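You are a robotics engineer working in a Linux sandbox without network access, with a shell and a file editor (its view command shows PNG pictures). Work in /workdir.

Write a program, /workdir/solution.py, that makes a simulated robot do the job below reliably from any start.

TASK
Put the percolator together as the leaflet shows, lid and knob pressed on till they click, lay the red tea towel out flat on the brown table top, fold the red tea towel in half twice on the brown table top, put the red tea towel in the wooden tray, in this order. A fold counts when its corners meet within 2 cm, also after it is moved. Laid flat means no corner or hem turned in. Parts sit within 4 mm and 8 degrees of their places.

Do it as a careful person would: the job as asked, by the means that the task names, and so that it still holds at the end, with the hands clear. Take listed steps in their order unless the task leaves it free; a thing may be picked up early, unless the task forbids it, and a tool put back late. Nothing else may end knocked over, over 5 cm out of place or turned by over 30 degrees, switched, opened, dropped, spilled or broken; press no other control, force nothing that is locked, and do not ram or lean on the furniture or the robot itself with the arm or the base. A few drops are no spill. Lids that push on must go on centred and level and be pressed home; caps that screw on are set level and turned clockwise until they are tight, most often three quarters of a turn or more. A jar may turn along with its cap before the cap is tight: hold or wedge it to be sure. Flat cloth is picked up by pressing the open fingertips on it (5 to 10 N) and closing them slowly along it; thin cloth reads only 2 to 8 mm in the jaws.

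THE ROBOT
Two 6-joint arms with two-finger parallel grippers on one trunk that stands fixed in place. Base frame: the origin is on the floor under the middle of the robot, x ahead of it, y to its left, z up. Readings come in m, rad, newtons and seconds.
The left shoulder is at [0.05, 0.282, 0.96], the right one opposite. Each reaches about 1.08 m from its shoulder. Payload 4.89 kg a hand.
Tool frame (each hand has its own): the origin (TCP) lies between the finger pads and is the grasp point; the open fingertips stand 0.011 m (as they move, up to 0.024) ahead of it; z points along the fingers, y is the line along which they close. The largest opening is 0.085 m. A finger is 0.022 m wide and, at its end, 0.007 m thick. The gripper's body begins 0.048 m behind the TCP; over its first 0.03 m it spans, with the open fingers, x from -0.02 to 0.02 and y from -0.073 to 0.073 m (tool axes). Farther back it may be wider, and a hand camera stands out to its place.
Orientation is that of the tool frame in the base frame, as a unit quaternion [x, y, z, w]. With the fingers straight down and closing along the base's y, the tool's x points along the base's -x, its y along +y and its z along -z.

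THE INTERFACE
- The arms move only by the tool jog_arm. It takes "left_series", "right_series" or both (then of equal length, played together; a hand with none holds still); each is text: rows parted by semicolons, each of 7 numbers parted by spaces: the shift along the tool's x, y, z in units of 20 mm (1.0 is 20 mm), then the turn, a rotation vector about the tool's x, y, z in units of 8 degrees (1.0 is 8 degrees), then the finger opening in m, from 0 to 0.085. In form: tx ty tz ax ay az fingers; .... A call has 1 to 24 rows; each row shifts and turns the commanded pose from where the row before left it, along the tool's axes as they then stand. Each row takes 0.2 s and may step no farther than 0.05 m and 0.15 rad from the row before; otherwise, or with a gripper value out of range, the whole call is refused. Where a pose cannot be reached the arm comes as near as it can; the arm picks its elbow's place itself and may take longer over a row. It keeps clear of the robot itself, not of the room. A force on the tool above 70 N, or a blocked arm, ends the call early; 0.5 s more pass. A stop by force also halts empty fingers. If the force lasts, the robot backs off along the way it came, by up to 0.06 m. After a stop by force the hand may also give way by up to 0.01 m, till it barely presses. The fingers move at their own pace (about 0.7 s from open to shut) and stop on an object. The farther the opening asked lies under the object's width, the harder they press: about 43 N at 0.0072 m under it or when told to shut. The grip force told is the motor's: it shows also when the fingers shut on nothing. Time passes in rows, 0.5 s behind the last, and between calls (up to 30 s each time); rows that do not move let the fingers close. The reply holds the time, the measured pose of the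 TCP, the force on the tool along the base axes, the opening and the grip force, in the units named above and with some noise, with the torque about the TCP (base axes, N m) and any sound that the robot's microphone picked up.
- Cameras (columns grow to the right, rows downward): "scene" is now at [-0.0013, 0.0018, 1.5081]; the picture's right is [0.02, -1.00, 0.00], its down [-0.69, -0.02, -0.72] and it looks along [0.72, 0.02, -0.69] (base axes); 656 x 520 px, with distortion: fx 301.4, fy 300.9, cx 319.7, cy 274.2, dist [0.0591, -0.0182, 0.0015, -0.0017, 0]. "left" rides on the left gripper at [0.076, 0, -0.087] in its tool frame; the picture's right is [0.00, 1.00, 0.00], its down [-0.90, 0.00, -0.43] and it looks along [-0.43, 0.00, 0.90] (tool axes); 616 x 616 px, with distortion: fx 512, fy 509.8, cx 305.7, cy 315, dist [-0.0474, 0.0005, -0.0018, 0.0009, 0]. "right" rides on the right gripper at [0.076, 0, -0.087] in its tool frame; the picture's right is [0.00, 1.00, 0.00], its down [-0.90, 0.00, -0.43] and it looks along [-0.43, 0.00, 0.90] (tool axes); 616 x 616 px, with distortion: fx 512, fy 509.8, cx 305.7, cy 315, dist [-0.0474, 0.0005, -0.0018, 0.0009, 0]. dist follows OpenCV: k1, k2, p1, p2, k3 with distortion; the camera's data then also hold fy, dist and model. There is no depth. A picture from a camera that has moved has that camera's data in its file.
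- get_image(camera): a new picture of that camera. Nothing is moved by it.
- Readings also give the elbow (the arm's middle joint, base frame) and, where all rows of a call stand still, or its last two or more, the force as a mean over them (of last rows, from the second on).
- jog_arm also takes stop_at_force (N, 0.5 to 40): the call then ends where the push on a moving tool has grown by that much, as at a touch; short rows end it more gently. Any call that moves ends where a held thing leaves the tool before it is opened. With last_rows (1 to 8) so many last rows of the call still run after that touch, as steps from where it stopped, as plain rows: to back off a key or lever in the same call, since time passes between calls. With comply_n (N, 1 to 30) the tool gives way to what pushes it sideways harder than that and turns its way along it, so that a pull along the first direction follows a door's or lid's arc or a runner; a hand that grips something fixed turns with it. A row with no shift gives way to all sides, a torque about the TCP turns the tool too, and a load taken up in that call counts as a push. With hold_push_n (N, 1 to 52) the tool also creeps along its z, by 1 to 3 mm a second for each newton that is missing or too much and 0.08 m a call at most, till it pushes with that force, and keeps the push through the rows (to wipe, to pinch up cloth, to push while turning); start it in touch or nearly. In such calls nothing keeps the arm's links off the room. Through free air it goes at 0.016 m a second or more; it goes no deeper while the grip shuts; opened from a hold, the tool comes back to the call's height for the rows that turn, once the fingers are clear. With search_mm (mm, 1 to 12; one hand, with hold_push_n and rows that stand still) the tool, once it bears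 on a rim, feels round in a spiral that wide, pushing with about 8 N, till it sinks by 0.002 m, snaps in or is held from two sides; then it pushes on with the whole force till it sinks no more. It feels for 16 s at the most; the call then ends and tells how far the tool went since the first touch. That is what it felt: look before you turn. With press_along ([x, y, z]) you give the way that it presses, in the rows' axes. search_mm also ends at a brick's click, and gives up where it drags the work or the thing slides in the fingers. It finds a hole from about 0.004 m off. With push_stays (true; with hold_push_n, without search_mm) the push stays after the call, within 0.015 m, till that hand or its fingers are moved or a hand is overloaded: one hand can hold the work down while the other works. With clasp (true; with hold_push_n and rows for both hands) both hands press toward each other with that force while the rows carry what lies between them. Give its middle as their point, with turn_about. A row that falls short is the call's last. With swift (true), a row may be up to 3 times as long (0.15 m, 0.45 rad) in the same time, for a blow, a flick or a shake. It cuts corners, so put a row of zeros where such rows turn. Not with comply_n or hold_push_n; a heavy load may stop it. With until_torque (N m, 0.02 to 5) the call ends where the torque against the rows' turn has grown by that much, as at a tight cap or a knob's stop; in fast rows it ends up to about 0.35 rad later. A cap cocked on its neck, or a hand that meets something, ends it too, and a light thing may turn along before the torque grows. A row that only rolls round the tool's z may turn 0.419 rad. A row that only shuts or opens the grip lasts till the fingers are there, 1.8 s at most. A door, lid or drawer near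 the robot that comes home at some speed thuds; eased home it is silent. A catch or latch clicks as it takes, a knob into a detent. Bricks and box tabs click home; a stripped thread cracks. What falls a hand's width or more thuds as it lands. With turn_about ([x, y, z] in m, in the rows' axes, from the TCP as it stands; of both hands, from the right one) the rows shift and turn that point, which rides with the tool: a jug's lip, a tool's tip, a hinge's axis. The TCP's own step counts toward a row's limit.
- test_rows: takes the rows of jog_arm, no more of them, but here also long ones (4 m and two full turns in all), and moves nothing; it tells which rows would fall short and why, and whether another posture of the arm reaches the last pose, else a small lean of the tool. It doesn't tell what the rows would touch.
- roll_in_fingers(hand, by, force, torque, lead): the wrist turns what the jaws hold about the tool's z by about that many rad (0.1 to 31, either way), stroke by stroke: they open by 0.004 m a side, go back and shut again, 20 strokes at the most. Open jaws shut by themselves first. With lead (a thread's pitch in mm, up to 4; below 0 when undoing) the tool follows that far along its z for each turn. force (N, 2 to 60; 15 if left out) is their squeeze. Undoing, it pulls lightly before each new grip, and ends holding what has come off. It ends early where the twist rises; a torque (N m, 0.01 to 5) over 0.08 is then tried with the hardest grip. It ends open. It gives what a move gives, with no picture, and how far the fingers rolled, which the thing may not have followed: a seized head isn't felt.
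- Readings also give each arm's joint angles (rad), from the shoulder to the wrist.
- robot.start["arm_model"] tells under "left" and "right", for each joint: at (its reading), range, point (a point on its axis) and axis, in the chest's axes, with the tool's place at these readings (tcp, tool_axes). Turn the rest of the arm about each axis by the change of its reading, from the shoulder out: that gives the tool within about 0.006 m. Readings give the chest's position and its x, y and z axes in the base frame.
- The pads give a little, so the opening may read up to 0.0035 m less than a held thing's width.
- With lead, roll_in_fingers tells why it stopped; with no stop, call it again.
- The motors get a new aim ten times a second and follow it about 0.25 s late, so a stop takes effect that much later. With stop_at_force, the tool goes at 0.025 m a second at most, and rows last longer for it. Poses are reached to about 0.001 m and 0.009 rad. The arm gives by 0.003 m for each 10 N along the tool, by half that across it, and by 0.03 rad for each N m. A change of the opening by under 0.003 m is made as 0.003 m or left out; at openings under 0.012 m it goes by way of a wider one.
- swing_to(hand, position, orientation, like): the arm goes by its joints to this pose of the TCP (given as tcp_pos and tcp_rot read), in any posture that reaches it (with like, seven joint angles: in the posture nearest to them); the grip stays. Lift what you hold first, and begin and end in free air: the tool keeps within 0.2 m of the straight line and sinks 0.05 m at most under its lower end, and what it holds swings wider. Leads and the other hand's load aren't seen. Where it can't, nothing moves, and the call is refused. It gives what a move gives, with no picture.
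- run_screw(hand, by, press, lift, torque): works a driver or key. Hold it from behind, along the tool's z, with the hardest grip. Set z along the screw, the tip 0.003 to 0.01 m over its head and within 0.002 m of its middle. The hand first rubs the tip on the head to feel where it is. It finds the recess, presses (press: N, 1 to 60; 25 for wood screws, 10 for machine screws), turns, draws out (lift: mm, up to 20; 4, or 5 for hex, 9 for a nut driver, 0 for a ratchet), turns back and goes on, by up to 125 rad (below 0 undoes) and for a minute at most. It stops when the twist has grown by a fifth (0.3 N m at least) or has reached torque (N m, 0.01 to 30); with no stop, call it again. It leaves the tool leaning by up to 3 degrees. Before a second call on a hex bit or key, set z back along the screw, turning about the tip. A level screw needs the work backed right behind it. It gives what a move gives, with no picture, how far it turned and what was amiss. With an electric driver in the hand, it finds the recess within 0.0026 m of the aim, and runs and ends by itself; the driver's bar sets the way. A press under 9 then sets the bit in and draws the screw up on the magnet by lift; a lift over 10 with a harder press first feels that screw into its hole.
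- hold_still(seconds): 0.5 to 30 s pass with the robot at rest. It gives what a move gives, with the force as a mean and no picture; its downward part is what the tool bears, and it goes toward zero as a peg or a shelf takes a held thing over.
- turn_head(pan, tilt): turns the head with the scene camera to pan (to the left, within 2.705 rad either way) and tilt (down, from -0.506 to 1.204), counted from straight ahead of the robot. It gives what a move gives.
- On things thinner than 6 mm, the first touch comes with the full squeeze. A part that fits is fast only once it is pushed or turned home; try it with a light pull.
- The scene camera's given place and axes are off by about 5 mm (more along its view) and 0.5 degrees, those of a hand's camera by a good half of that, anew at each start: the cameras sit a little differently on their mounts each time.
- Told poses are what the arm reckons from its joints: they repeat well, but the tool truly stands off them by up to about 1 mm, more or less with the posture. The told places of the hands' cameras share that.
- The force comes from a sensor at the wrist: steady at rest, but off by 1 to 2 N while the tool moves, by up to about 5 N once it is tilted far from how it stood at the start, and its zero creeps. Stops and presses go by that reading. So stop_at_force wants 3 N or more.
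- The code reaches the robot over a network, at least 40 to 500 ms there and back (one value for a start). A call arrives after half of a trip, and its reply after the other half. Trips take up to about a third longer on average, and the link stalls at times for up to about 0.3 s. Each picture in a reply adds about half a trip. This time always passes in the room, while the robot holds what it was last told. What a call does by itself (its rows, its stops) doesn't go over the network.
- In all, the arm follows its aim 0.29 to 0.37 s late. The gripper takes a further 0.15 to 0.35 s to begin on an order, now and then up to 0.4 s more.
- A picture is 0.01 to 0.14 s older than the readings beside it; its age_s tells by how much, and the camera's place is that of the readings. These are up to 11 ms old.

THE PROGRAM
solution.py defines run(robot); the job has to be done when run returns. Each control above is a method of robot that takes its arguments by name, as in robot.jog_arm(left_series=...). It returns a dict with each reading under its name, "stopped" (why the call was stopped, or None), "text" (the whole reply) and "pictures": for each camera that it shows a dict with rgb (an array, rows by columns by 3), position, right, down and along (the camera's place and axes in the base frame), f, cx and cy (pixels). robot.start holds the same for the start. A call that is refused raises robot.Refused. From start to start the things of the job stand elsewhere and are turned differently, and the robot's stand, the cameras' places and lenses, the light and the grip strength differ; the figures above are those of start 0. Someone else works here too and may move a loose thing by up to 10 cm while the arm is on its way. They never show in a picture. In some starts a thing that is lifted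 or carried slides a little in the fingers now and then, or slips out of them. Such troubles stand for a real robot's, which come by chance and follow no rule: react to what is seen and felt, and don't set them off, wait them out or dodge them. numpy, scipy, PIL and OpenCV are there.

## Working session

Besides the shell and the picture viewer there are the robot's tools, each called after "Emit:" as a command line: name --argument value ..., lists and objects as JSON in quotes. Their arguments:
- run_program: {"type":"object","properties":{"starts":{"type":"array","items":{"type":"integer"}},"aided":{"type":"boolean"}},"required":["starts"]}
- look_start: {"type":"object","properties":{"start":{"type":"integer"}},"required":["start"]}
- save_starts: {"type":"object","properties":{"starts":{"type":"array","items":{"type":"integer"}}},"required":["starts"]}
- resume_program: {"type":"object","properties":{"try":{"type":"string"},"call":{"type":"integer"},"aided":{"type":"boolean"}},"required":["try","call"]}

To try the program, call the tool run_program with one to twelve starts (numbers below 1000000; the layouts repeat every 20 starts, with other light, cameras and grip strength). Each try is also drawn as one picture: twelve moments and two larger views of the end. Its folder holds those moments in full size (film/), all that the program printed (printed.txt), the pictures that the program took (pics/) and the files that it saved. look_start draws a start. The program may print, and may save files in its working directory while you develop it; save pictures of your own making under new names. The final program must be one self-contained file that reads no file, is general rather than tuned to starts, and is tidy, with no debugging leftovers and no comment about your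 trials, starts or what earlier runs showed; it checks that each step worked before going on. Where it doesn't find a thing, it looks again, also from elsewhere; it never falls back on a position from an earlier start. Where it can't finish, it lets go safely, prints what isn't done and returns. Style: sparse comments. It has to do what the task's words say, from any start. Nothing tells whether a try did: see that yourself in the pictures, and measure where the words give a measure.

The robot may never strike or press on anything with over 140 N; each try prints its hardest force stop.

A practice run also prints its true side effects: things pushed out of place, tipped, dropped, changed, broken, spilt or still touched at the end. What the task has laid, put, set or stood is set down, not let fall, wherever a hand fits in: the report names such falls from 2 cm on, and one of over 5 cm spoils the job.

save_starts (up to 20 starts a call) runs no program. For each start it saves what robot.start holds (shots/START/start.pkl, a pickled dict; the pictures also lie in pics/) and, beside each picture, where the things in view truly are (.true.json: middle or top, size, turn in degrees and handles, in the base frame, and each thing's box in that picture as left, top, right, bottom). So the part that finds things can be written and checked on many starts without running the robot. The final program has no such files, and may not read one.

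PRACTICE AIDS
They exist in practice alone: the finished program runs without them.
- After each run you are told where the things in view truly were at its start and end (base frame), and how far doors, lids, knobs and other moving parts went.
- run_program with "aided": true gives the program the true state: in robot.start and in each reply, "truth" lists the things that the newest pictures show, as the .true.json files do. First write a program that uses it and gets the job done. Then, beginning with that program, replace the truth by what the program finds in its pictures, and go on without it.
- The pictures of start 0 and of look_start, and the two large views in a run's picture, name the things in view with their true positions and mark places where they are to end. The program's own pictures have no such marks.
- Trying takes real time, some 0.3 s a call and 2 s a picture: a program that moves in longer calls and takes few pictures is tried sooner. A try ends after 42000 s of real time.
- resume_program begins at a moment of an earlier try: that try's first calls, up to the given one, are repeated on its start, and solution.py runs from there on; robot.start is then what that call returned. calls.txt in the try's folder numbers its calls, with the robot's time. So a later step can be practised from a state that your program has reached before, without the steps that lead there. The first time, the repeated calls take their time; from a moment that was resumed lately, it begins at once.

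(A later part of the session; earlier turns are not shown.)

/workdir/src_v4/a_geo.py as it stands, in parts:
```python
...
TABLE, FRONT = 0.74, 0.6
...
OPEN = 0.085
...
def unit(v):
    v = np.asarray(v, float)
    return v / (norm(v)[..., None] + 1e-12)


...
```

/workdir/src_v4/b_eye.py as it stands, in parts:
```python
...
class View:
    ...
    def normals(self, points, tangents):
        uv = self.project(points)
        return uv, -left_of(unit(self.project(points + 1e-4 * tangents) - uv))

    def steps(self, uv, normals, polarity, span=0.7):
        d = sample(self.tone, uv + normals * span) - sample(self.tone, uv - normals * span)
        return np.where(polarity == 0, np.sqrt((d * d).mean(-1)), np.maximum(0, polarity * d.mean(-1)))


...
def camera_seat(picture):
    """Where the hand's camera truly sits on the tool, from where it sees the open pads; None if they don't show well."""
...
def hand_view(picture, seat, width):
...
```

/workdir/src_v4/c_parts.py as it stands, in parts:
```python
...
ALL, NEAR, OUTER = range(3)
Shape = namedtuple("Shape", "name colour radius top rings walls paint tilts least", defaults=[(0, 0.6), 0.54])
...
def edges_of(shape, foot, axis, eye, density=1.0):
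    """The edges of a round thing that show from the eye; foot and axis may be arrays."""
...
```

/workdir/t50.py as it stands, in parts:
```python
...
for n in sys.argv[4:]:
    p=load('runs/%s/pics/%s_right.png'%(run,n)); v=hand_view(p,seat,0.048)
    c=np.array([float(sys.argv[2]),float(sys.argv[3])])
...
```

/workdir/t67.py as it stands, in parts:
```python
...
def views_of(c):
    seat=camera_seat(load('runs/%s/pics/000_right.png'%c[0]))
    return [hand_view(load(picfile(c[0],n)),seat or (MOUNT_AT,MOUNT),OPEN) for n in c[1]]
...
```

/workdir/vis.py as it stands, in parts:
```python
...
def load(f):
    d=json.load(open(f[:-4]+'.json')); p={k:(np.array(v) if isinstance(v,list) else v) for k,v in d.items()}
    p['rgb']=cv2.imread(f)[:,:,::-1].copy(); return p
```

View /workdir/v/tray64.png

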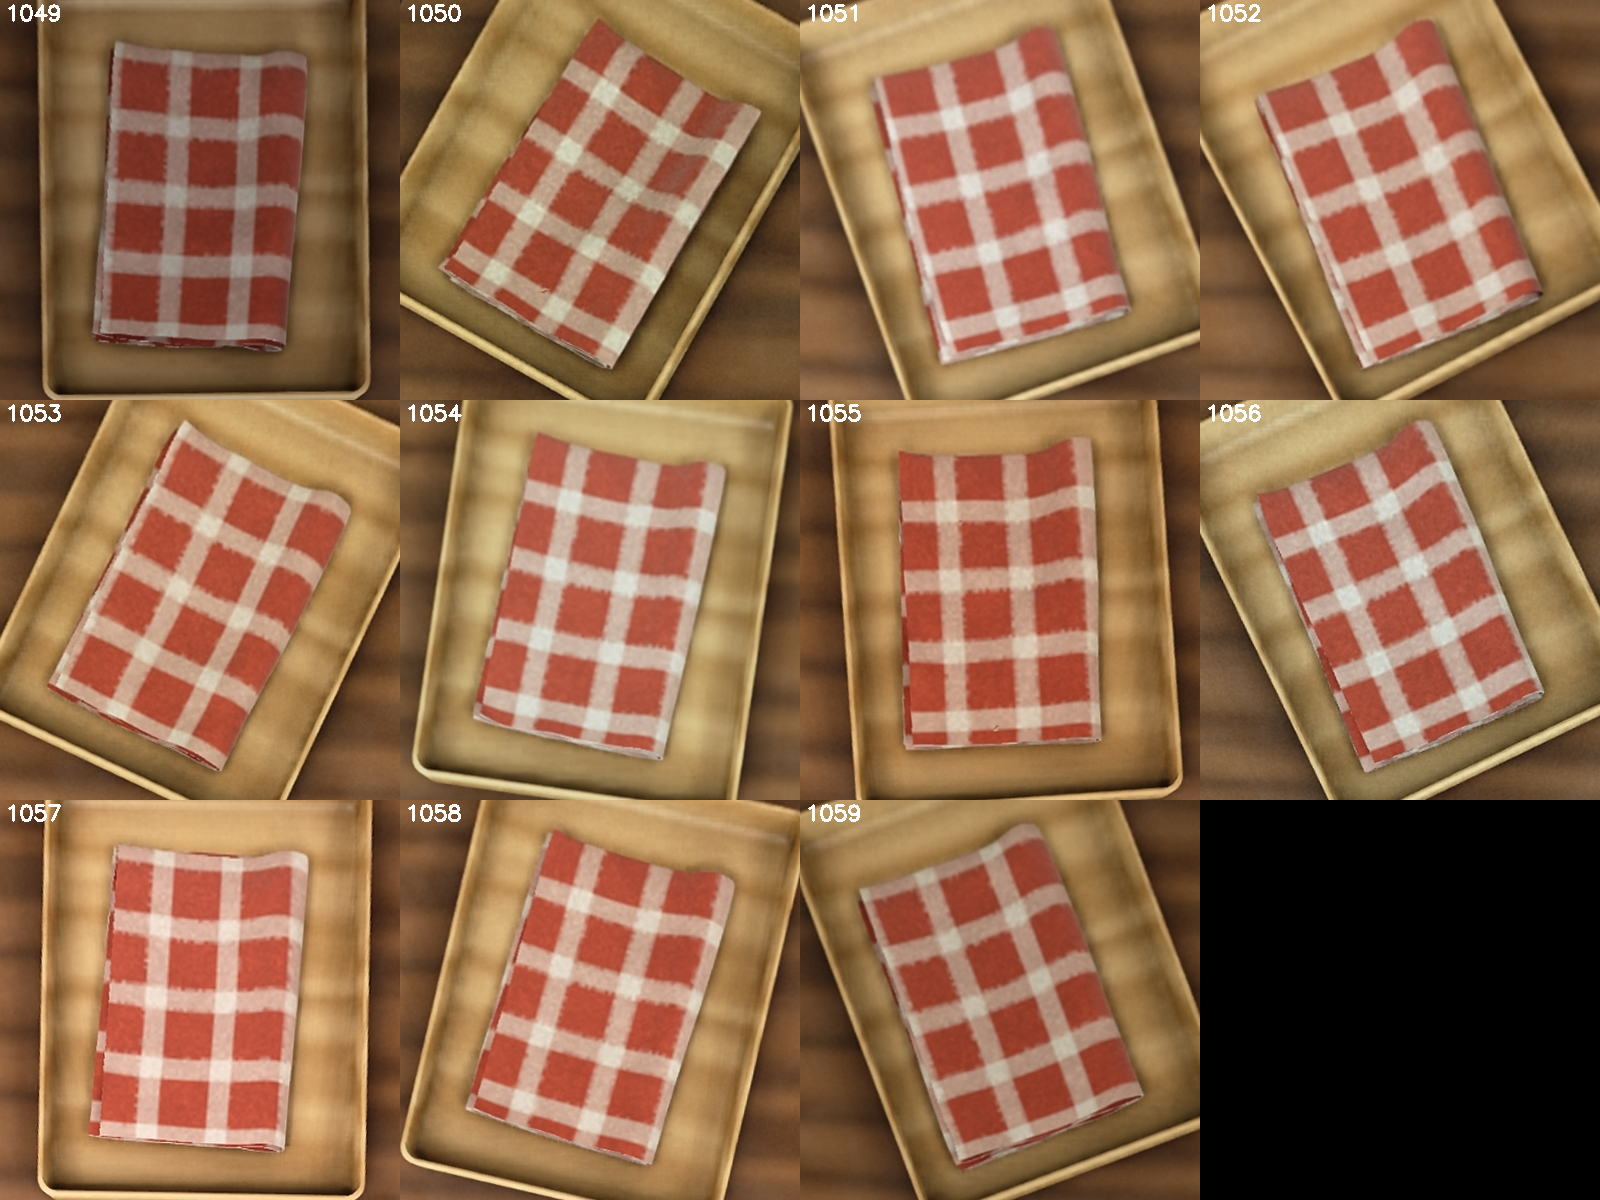

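View /workdir/v/flat64.png

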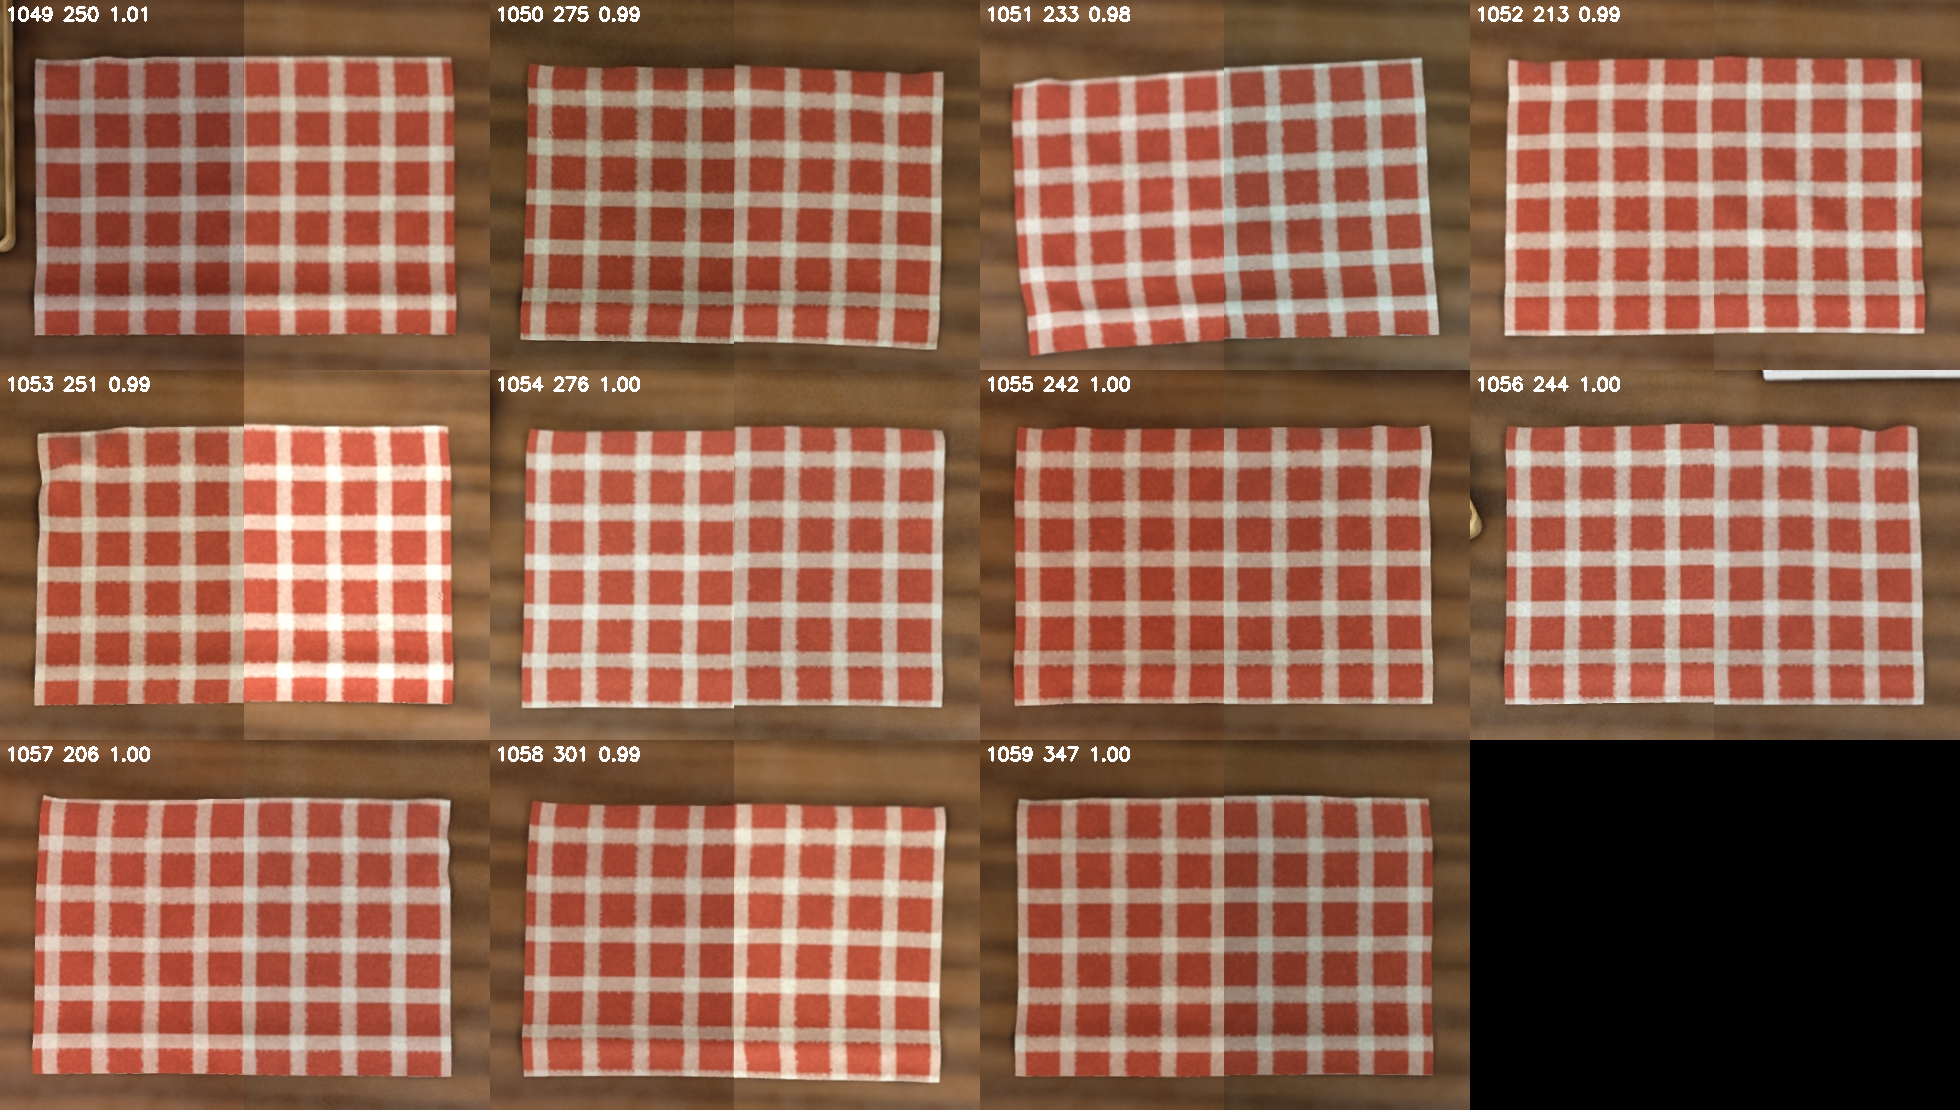

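View /workdir/v/asm64.png

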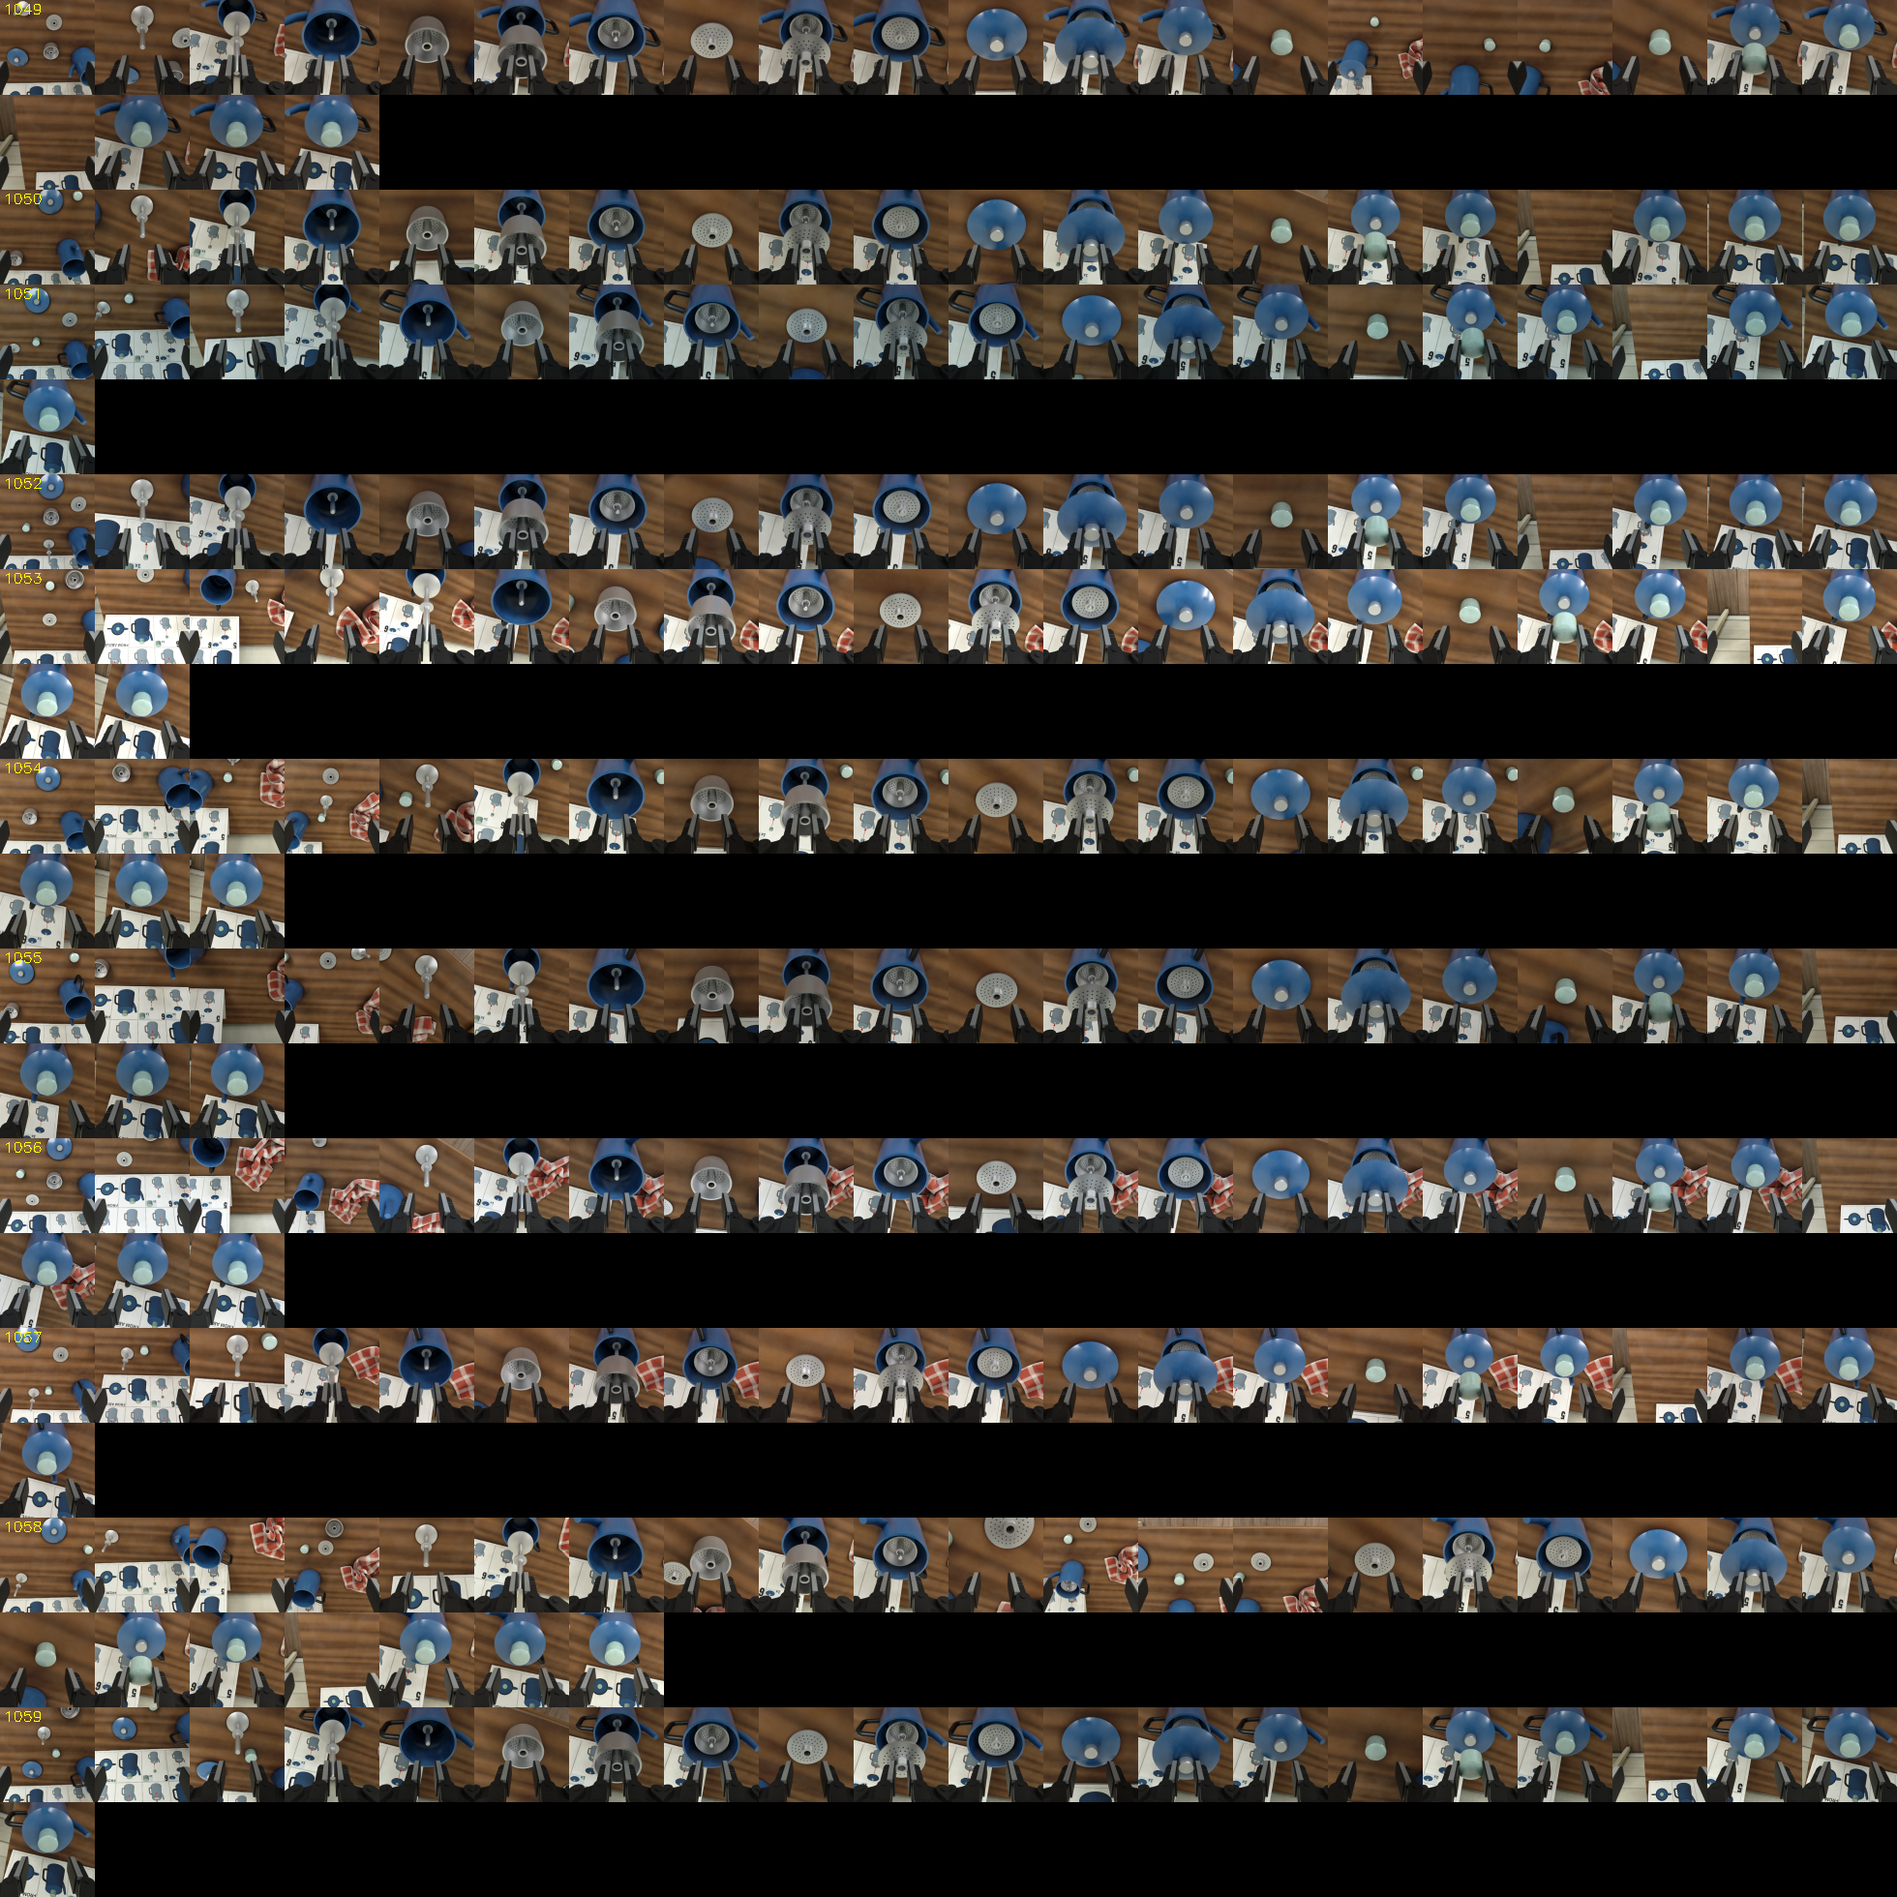

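```bash
cd /workdir; cat t41.py; cat src/d_rig.py; sed -n 1,104p src/a_geo.py; python3 - <<'E'
import cv2,numpy as np
a=cv2.imread('/workdir/runs/064_start1048/pics/088_right.png')[230:400,310:490]; b=cv2.imread('/workdir/runs/064_start1048/pics/090_right.png')[230:400,125:305]
cv2.imwrite('/workdir/v/a.png',cv2.resize(np.hstack([a,b]),None,fx=4,fy=4,interpolation=cv2.INTER_CUBIC))
E
```

```text
# kinematic check of righting over places and headings: t41.py PART TILT N...
exec(open('fake.py').read().split("if __name__=='__main__':\n  for n")[0])
import json
names={'percolator pot':'pot','pump stem':'pump stem','grounds basket':'basket','spreader disc':'spreader disc','percolator lid':'lid','lid knob':'knob'}
ok=bad=0; rng=np.random.default_rng(1); its=[]; FAILS=[]; H=[]; XS=[]; LE=[]
job={'stem':JOBS[0],'basket':JOBS[1],'knob':JOBS[4]}[sys.argv[1]]; shape=job.shape; tilt=np.radians(float(sys.argv[2]))
for n in map(int,sys.argv[3:]):
    d=json.load(open('shots/%d/pics/000_scene.true.json'%n)); d=d if isinstance(d,list) else d['things']
    for k in range(3):
        f=Fake(); f.taut=1; rig.robot=f; rig.reply=f.r; L.asked=R.asked=OPEN
        A=Assembly(rig); A.done=PARTS[:PARTS.index(shape)]
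        for t in d:
            if t['name'] in names: A.places[names[t['name']]]=at(t['centre'])
            if t['name']=='percolator pot': A.spout=t['yaw']
        f.posts=A.posts(shape)+[(FRONT+50,0,50,0)]
        while 1:
            h=rng.uniform(0,360); axis=np.r_[toward(h)*np.sin(tilt),np.cos(tilt)]; u=rng.uniform()
            foot=at(u*A.places[shape.name][:2]+(1-u)*A.places['pot'][:2]+rng.normal(size=2)*0.04,shape.radius*np.sin(tilt) if tilt<3 else shape.top)
            pts=((0,0.02),(0.06,0.01),(0.116,0.004)) if shape is STEM else ((shape.top/2,shape.radius),)
            if all(norm((foot+s*axis)[:2]-p[:2])>p[2]+r for p in A.posts(shape) for s,r in pts) and 0.62<(foot+shape.top*axis)[0]<0.98 and 0.62<foot[0]<0.98: break
        A.fallen=Pose(foot,axis,1); t0=time.time(); got=[]
        globals()['log']=lambda *a: got.append(a)
        g0=R.grip
        try:
            for it in range(4):
                w=A.plan_righting(shape,A.fallen)[0]
                type(R).width=property(lambda s:w)
                A.turn_up(shape); g=[g for g in got if g[0]=='right'][-1]
                A.fallen=Pose(g[5],g[6],1); R.move((at(R.pos,0.22),)); A.travel(at(g[5],0.31),tool(0,3))
                if g[6][2]>0.9: break
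            ok+=it<3; its.append(it); H+=[round(g[1],3) for g in got if g[0]=='height']; XS.append(round(g[5][0],2)); LE.append(int(norm(g[4][:3])))
            if it>1 or f.bad: print(n,foot[:2].round(2),round(h),it,[(g[2].round(),g[3].round(2),g[4].round()) for g in got if g[0]=='right'][:1],f.low[0],len(f.bad),f.bad[:1],'%.1fs'%(time.time()-t0))
        except Trouble as e: bad+=1; FAILS.append((dict(A.places),A.spout,list(A.done),Pose(foot,axis,1))); print(n,foot[:2].round(2),round(h),'FAIL',it,'pot',norm(foot[:2]-A.places['pot'][:2]).round(3),'%.1fs'%(time.time()-t0))
print(sys.argv[1:3],ok,bad,np.bincount(its))
print('H',np.array(H));print('X',np.array(XS));print('lean',LE)

im=np.full((420*((len(FAILS)+3)//4),420*4,3),255,np.uint8)
for i,(pl,sp,done,fa) in enumerate(FAILS):
    A.places,A.spout,A.done=pl,sp,done; c=fa.foot+fa.axis*shape.top/2; sub=np.full((420,420,3),255,np.uint8)
    px=lambda p:(int(210-(p[1]-c[1])*1000),int(210-(p[0]-c[0])*1000))
    for p in A.posts(shape): cv2.circle(sub,px(p),int(p[2]*1000),(200,100,0) if p[3]>0.1 else (150,150,150),-1)
    cv2.line(sub,px(fa.foot),px(fa.foot+fa.axis*shape.top),(0,0,255),6); n=np.cross(fa.axis,UP)*shape.radius; cv2.line(sub,px(fa.foot-n),px(fa.foot+n),(0,0,255),4)
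    cv2.line(sub,px((FRONT,1)),px((FRONT,-1)),(0,0,0),1); cv2.rectangle(sub,(0,0),(419,419),(0,0,0),1); cv2.putText(sub,str(c[:2].round(2)),(5,20),0,0.6,(0,0,0),1)
    im[i//4*420:i//4*420+420,i%4*420:i%4*420+420]=sub
if FAILS: cv2.imwrite('v/a.png',im)


# Moving the robot

def axes_of(angles):
    return Rot.from_rotvec(angles[:3], degrees=True).as_matrix() @ tool(angles[3])


class Rig:
    def __init__(self, robot):
        self.robot, self.reply, self.snaps = robot, robot.start, 0
        self.left, self.right = Hand(self, "left"), Hand(self, "right")

    def play(self, paths, **options):
        """Sends rows of (place, axes, opening) for one hand or both; True if nothing stopped them."""
        last = {hand: (hand.pos, hand.R) for hand in paths}
        count = len(next(iter(paths.values())))
        size = int(np.ceil(count / np.ceil(count / 24)))
        for first in range(0, count, size):
            series = {}
            for hand, path in paths.items():
                rows = []
                for pos, R, hand.asked in path[first:first + size]:
                    pos0, R0 = last[hand]
                    spin = Rot.from_matrix(R0.T @ R).as_rotvec(degrees=True)
                    rows.append(" ".join("%.5f" % v for v in (*(R0.T @ (pos - pos0) / 0.02), *(spin / 8), hand.asked)))
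                    last[hand] = pos, R
                series[hand.name + "_series"] = "; ".join(rows)
            self.reply = self.robot.jog_arm(**series, **options)
            self.snaps += "snap" in self.reply["text"]
            if self.reply["stopped"] or "out of reach" in self.reply["text"]:
                return False
        return True

    def glide(self, routes, speed=0.22, ease=0.4, **options):
        """Leads the hands together through their waypoints (place, axes, opening); what is None or left out stays."""
        knots = {}
        for hand, route in routes.items():
            knots[hand] = [(hand.pos, hand.R, hand.asked)]
            for stop in route:
                knots[hand].append(tuple(old if new is None else new for old, new in zip(knots[hand][-1], (*stop, None, None))))
        poses = {hand: np.array([np.r_[pos, hand.angles(pos, R)] for pos, R, _ in k]) for hand, k in knots.items()}
        steps = np.diff(list(poses.values()), axis=1)
        legs = np.maximum(norm(steps[..., :3]) / speed, (norm(steps[..., 3:6]) + np.abs(steps[..., 6])) / 40).max(0) + 1e-3
        count = int(np.ceil((legs.sum() + ease) / 0.2))
        pace = np.minimum(1, np.minimum(np.arange(count) + 0.5, count - 0.5 - np.arange(count)) * 0.2 / max(ease, 1e-3))
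        pace = pace if pace.sum() * 0.2 >= legs.sum() else np.ones(count)
        along = np.interp(np.cumsum(pace) / pace.sum() * legs.sum(), np.r_[0, np.cumsum(legs)], np.arange(len(legs) + 1))
        paths = {hand: [] for hand in routes}
        for hand, k in poses.items():
            for s in along:
                i = min(int(s), len(legs) - 1)
                x = k[i] + (k[i + 1] - k[i]) * (s - i)
                paths[hand].append((x[:3], axes_of(x[3:]), knots[hand][i + 1][2]))
        return self.play(paths, **options)

    def wait(self, seconds=0.5):
        self.reply = self.robot.hold_still(seconds=seconds)

    def scene(self):
        return View(self.robot.get_image(camera="scene")["pictures"]["scene"])


class Hand:
    def __init__(self, rig, name):
        self.rig, self.name, self.asked = rig, name, OPEN
        self.side = 1 if name == "left" else -1
        self.chain = Chain(rig.reply["arm_model"][name], np.array(rig.reply["chest position"]))
        self.seat = camera_seat(rig.reply["pictures"][name])

    def reading(self, key):
        return np.array(self.rig.reply[self.name + "_" + key], float)

    pos = property(lambda self: self.reading("tcp_pos"))
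    R = property(lambda self: Rot.from_quat(self.reading("tcp_rot")).as_matrix())
    width = property(lambda self: float(self.reading("width")))
    force = property(lambda self: self.reading("contact_force"))

    def look(self):
        picture = self.rig.robot.get_image(camera=self.name)["pictures"][self.name]
        if self.seat is None and self.width > OPEN - 0.001:
            self.seat = camera_seat(picture)
        return hand_view(picture, self.seat or (MOUNT_AT, MOUNT), self.width)

    def bearing(self, xy):
        return heading(np.asarray(xy[:2]) - self.chain.point[0, :2])

    def angles(self, pos, R):
        """The axes as a tilt (rotation vector) after a yaw, in degrees; the yaw is counted the way the wrist gets there."""
        tilt = Rot.align_vectors([R[:, 2]], [-UP])[0]
        middle = self.bearing(pos) + 10 * self.side
        return np.r_[tilt.as_rotvec(degrees=True), middle + (heading(tilt.inv().apply(-R[:, 0])) - middle + 180) % 360 - 180]

    def reaches(self, *poses):
        q = self.reading("joint angles")[self.chain.used]
        for pos, R in poses:
            roll = self.side * (self.angles(pos, R)[3] - self.bearing(pos)) - 10
            q = self.chain.solve(pos, R, np.r_[q[:5], np.radians(roll)])
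            if q is None or abs(roll) > 168:
                return False
        return True

    def leaning(self, pos, R):
        """The pose, with the fingers tipped away from the shoulder as far as the reach asks."""
        axis = np.r_[-left_of(toward(self.bearing(pos))), 0]
        tipped = [turn(axis, lean) @ R for lean in range(0, 50, 8)]
        return pos, next((T for T in tipped if self.reaches((pos, T))), tipped[-1])

    def move(self, *route, **options):
        return self.rig.glide({self: route}, **options)

    def shift(self, by, **options):
        return self.move((self.pos + by,), **options)

    def settle(self, pos, R):
        self.move((pos, R), speed=0.12)
        if norm(self.pos - pos) > 0.0012:
            self.move((pos, R), speed=0.12, ease=0.2)

    def feel(self, pos, speed=0.025, force=4):
        """Goes straight toward pos; True if it got there without a touch."""
        return self.move((pos,), speed=speed, ease=0, stop_at_force=force)

    def bear(self, force):
        """Rises or sinks a little, till the wrist reads this upward force; True if it does."""
        for _ in range(3):
            extra = self.force[2] - force
            if abs(extra) < 1.2:
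                break
            self.shift(UP * 0.00055 * extra, speed=0.03, ease=0.2)
        return abs(self.force[2] - force) < 1.5

    def grip(self, width):
        self.rig.play({self: [(self.pos, self.R, width)]})
        return self.width
"""Puts the percolator together, then spreads the tea towel, folds it twice and lays it in the tray."""
from collections import namedtuple
from contextlib import suppress
from copy import copy
from itertools import islice, product

import cv2
import numpy as np
from scipy import ndimage as ndi
from scipy.spatial.transform import Rotation as Rot

TABLE, FRONT = 0.74, 0.6
X, Y, UP = np.eye(3)
DOWN = np.diag([-1.0, 1.0, -1.0])
OPEN = 0.085


class Trouble(Exception):
    pass


def norm(v):
    return np.linalg.norm(v, axis=-1)


def unit(v):
    v = np.asarray(v, float)
    return v / (norm(v)[..., None] + 1e-12)


def cross(a, b):
    return a[..., 0] * b[..., 1] - a[..., 1] * b[..., 0]


def left_of(v):
    return np.stack([-v[..., 1], v[..., 0]], -1)


def heading(v):
    return np.degrees(np.arctan2(v[1], v[0]))


def toward(degrees):
    a = np.radians(degrees)
    return np.stack([np.cos(a), np.sin(a)], -1)


def at(xy, height=0.0):
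    return np.array([xy[0], xy[1], TABLE + height])


def turn(axis, degrees):
    return Rot.from_rotvec(np.radians(degrees) * unit(axis)).as_matrix()


def tipped_to(axis):
    """The least turn that takes the vertical to this axis."""
    return Rot.align_vectors([axis], [UP])[0].as_matrix()


def tool(yaw=0.0, lean=0.0, roll=0.0):
    """Fingers down, tipped by lean toward the heading yaw, and rolled about their own line."""
    return turn(UP, yaw) @ turn(Y, -lean) @ turn(UP, roll) @ DOWN


def tip_ahead(width):
    return np.sqrt(0.0575 ** 2 - (width / 2 - 0.0055) ** 2) - 0.033


def tip_drop(R, width):
    """How far the lowest point of the rounded fingertips lies under the TCP."""
    return -R[2, 2] * (tip_ahead(width) - 0.004) + 0.004 + 0.007 * abs(R[2, 0]) + (width / 2 + 0.006) * abs(R[2, 1])


class Chain:
    """An arm's kinematics."""

    def __init__(self, model, chest):
        self.used = [i for i, a in enumerate(model["axis"]) if np.any(a)]
        self.zero, self.range, point, axis = (np.array(model[k], float)[self.used] for k in ("at", "range", "point", "axis"))
        self.point, self.axis = point + chest, unit(axis)
        self.tcp = np.array(model["tcp"]) + chest
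        self.axes = Rot.from_matrix(np.array(model["tool_axes"]).T).as_matrix()

    def forward(self, q):
        R, t, points, axes = np.eye(3), np.zeros(3), [], []
        for T, p, a in zip(Rot.from_rotvec(self.axis * (q - self.zero)[:, None]).as_matrix(), self.point, self.axis):
            points.append(R @ p + t)
            axes.append(R @ a)
            t, R = t + R @ (p - T @ p), R @ T
        return R @ self.tcp + t, R @ self.axes, np.array(points), np.array(axes)

    def solve(self, pos, R, q):
        """Joint angles near q for the pose, or None where it is out of reach, close to a singular posture or the wrist meets the table."""
        for _ in range(25):
            p0, R0, points, axes = self.forward(q)
            miss = np.r_[pos - p0, 0.3 * Rot.from_matrix(R @ R0.T).as_rotvec()]
            J = np.vstack([np.cross(axes, p0 - points).T, 0.3 * axes.T])
            if norm(miss) < 5e-4:
                room = norm(np.maximum([(FRONT - x, z - TABLE) for x, _, z in points[3:5]], 0)).min()
                return q if abs(q[2]) > 0.3 and abs(np.sin(q[4])) > 0.3 and room > 0.095 else None
            step = np.linalg.solve(J.T @ J + 1e-4 * np.eye(len(q)), J.T @ miss)
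            q = np.clip(q + step * min(1, 0.4 / np.abs(step).max()), self.range[:, 0] + 0.06, self.range[:, 1] - 0.06)
        return None
```

View /workdir/v/a.png

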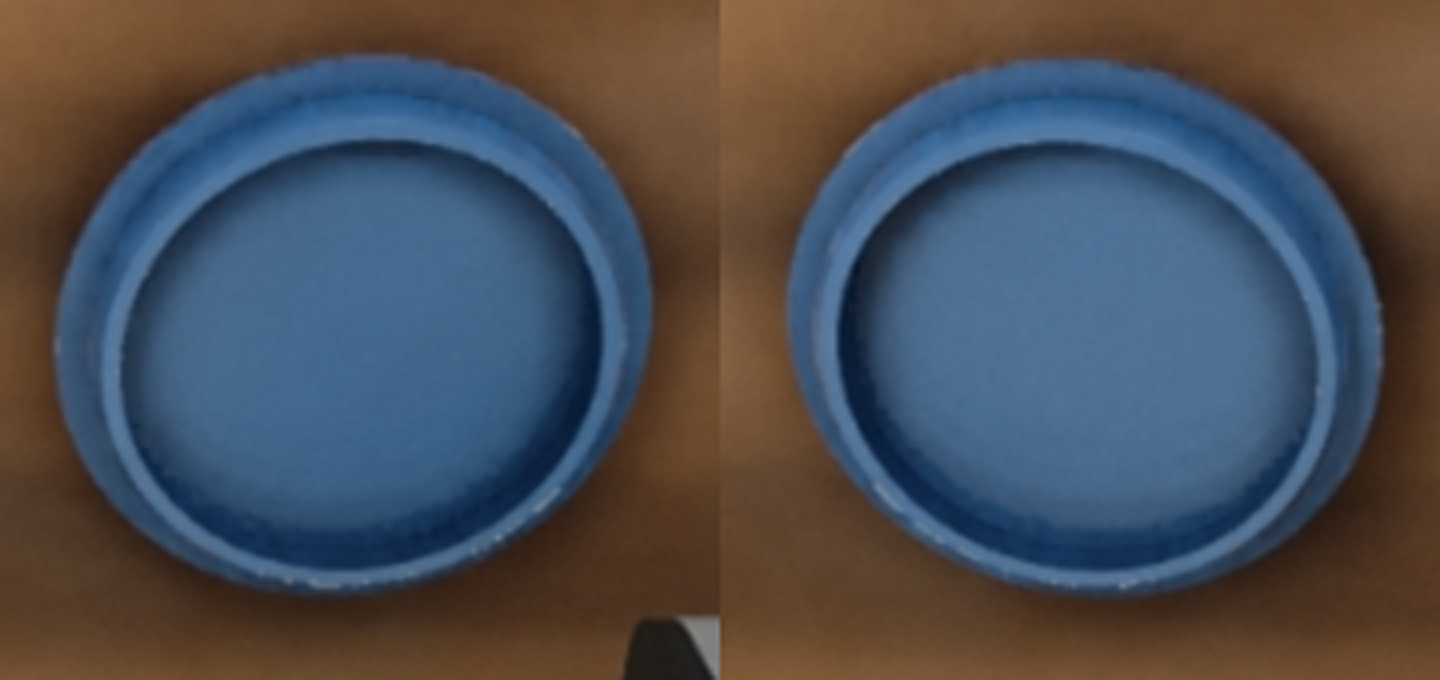

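```bash
cd /workdir && cat lib.py | head -30; sed -n 60,137p src/b_eye.py; cat > t72.py <<'E'
from lib import *
from scipy.optimize import minimize
d='runs/064_start1048'; seat=camera_seat(load(d+'/pics/000_right.png'))
vs=[hand_view(load(d+'/pics/%s_right.png'%n),seat,OPEN) for n in('088','090')]
def sc(x,pol):
    s=Shape('x','blue',0.045,0.029,[(x[5],0,pol,ALL)],[],(0,0)); ax=unit([x[3],x[4],1])
    return -sum(v.steps(*v.normals(*edges_of(s,x[:3],ax,v.pos,2)[:2]),np.full(len(edges_of(s,x[:3],ax,v.pos,2)[2]),pol),sp).clip(0,3).mean() for v in vs for sp in(1,2))
for r,h,pol in((0.0445,0.021,0),(0.0365,0.029,-1)):
    best=None; rng=np.random.default_rng(0); sc_=np.array([1,1,1,20,20,0.5])*0.001
    for k in range(25):
        x0=np.array([0.75,-0.464,TABLE+h,0,0,r])+rng.normal(size=6)*sc_*2
        o=minimize(lambda y:sc(x0+y*sc_,pol),np.zeros(6),method='Powell',options=dict(maxfev=500))
        if best is None or o.fun<best[0]: best=(o.fun,x0+o.x*sc_)
    print(best)
E
timeout 500 python3 t72.py
```

```text
import glob,pickle,time,sys,os,json
for f in sorted(glob.glob('/workdir/src/[a-y]_*.py')): exec(compile(open(f).read(),f,'exec'))
def log(*a): pass
from vis import load; from mont import mont; from truthlib import truth
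np.set_printoptions(precision=4, suppress=True, linewidth=170)
def dots(im,uv,s,col=(0,0,255),r=1):
    for p in uv.reshape(-1,2): cv2.circle(im,tuple(((p+.5)*s-.5).round().astype(int)),r,col,-1)
def picfile(run,n):
    import re
    ns=[int(m) for m in re.findall(r'  pic (\d+) ',open('runs/%s/log.txt'%run).read())]
    return [f for f in sorted(glob.glob('runs/%s/pics/*.png'%run)) if '/000_' not in f][ns.index(int(n))]
def TRUTH(*a): pass
def fit_edges(view, model, guess, spread, reaches=(5, 3, 1.5, 1.5)):
    """Moves a model's edges (points, tangents, polarities) onto the picture's; gives its parameters and the share found."""
    x, spread, share = np.array(guess, float), np.array(spread, float), 0.0
    for reach in reaches:
        points, tangents, polarity = model(x)
        uv, n = view.normals(points, tangents)
        off = np.arange(-reach - 0.5, reach + 0.51, 0.5)
        s = view.steps(uv[:, None] + off[:, None] * n[:, None], n[:, None], polarity[:, None])
        peak = (s[:, 1:-1] >= s[:, :-2]) & (s[:, 1:-1] > s[:, 2:])
        i, k = np.arange(len(s)), (peak * s[:, 1:-1] * np.exp(-0.5 * (off[1:-1] / reach) ** 2)).argmax(1) + 1
        before, top, after = s[i, k - 1], s[i, k], s[i, k + 1]
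        seen = view.sees(uv)
        good = seen & peak[i, k - 1] & (top > 0.2)
        if good.sum() < 8:
            return x, 0.0
        aim = uv + (off[k] + 0.25 * good * (before - after) / np.minimum(before - 2 * top + after, -1e-6))[:, None] * n

        def miss(y):
            return ((view.project(model(y)[0]) - aim) * n).sum(1)

        J = np.stack([(miss(x + e * 1e-3) - miss(x)) * 1e3 for e in np.diag(spread)], 1)
        for _ in range(6):
            r = miss(x)
            w = good * np.minimum(top, 0.8) / (1 + (r / (0.35 * reach)) ** 2) ** 2
            x = x - spread * np.linalg.solve(J.T @ (J * w[:, None]) + np.eye(len(x)), J.T @ (w * r) + (x - guess) / spread)
        share = (good & (np.abs(miss(x)) < 1.0)).sum() / max(seen.sum(), 0.4 * len(seen))
    return x, share


def pad_edges():
    """The edges of the open finger pads, in the tool frame."""
    face, joint, back, near, far, tip, heel, nose = 0.0425, 0.04397, 0.04909, 0.011, -0.01086, 0.01093, -0.0265, 0.00913
    lines = [((near, joint, -0.0245), (near, joint, 0.004), -1, 16), ((near, back, 0.004), (near, back, -0.0245), 0, 16),
             ((far, face, -0.0245), (far, face, 0.004), 1, 16), ((-0.005, face, tip), (0.005, face, tip), 1, 8),
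             ((near, 0.048, heel), (near, 0.045, heel), -1, 8), ((0.01, 0.0435, nose), (0.01, 0.048, nose), 0, 8)]
    rows = [(*(p * [1, side, 1]), *(unit(np.subtract(b, a)) * [1, side, 1]), polarity * side)
            for side in (1, -1) for a, b, polarity, count in lines for p in np.linspace(a, b, count)]
    return np.array(rows)[:, :3], np.array(rows)[:, 3:6], np.array(rows)[:, 6]


def camera_seat(picture):
    """Where the hand's camera truly sits on the tool, from where it sees the open pads; None if they don't show well."""
    view = View(picture)
    view.pos, view.R = MOUNT_AT, MOUNT
    points, tangents, polarity = pad_edges()
    grid = np.arange(-0.0108, 0.011, 0.0006)
    shifts = np.stack(np.meshgrid(grid, grid, grid[::2]), -1).reshape(-1, 3)
    _, n = view.normals(points, tangents)
    score = np.minimum(view.steps(view.project(points[::3] + shifts[:, None]), n[::3], polarity[::3], 2.0), 1.2).mean(1)
    x, share = fit_edges(view, lambda y: (Rot.from_rotvec(y[3:]).apply(points) + y[:3], tangents, polarity),
                         np.r_[shifts[score.argmax()], 0, -0.0032, 0], [0.01] * 3 + [0.005] * 3)
    back = turn(Y, -0.18) @ Rot.from_rotvec(-x[3:]).as_matrix()
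    return (back @ (MOUNT_AT - x[:3]), back @ MOUNT) if share > 0.75 else None


def box(xs, ys, zs):
    return np.array([(x, y, z) for x in xs for y in ys for z in zs])


def hand_view(picture, seat, width):
    view = View(picture)
    view.tool_R = view.R @ MOUNT.T
    view.tool_pos = view.pos - view.tool_R @ MOUNT_AT
    view.pos, view.R = view.tool_pos + view.tool_R @ seat[0], view.tool_R @ seat[1]
    y, tip = width / 2, tip_ahead(width)
    pad = box((-0.011, 0.011), (y, y + 0.0066), (tip - 0.002, tip - 0.038))
    link = np.vstack([box((-0.007, 0.007), (y + 0.006, y + 0.013), [tip - 0.007]),
                      box((-0.013, 0.013), (y + 0.002, y + 0.016), (tip - 0.036, tip - 0.07))])
    knuckle = np.vstack([box((-0.014, 0.014), (y + 0.01, y + 0.033), [tip - 0.045]), box((-0.014, 0.014), (y + 0.01, 0.07), [-0.058])])
    for side in (1, -1):
        for piece in (pad, link, knuckle):
            view.hide(view.tool_pos + (piece * [1, side, 1]) @ view.tool_R.T, 4)
    return view


def chroma(rgb, blur=1.0):
    x = np.log(cv2.GaussianBlur(rgb.astype(np.float32), (0, 0), blur) + 4)
    return x[..., 0] - x[..., 1], x[..., 1] - x[..., 2], x.mean(2)
(np.float64(-8.983229693358506), array([ 0.7518, -0.4638,  0.7599, -0.002 ,  0.0029,  0.045 ]))
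(np.float64(-10.623801376305375), array([ 0.7519, -0.4638,  0.7675,  0.0032,  0.0021,  0.0355]))
```

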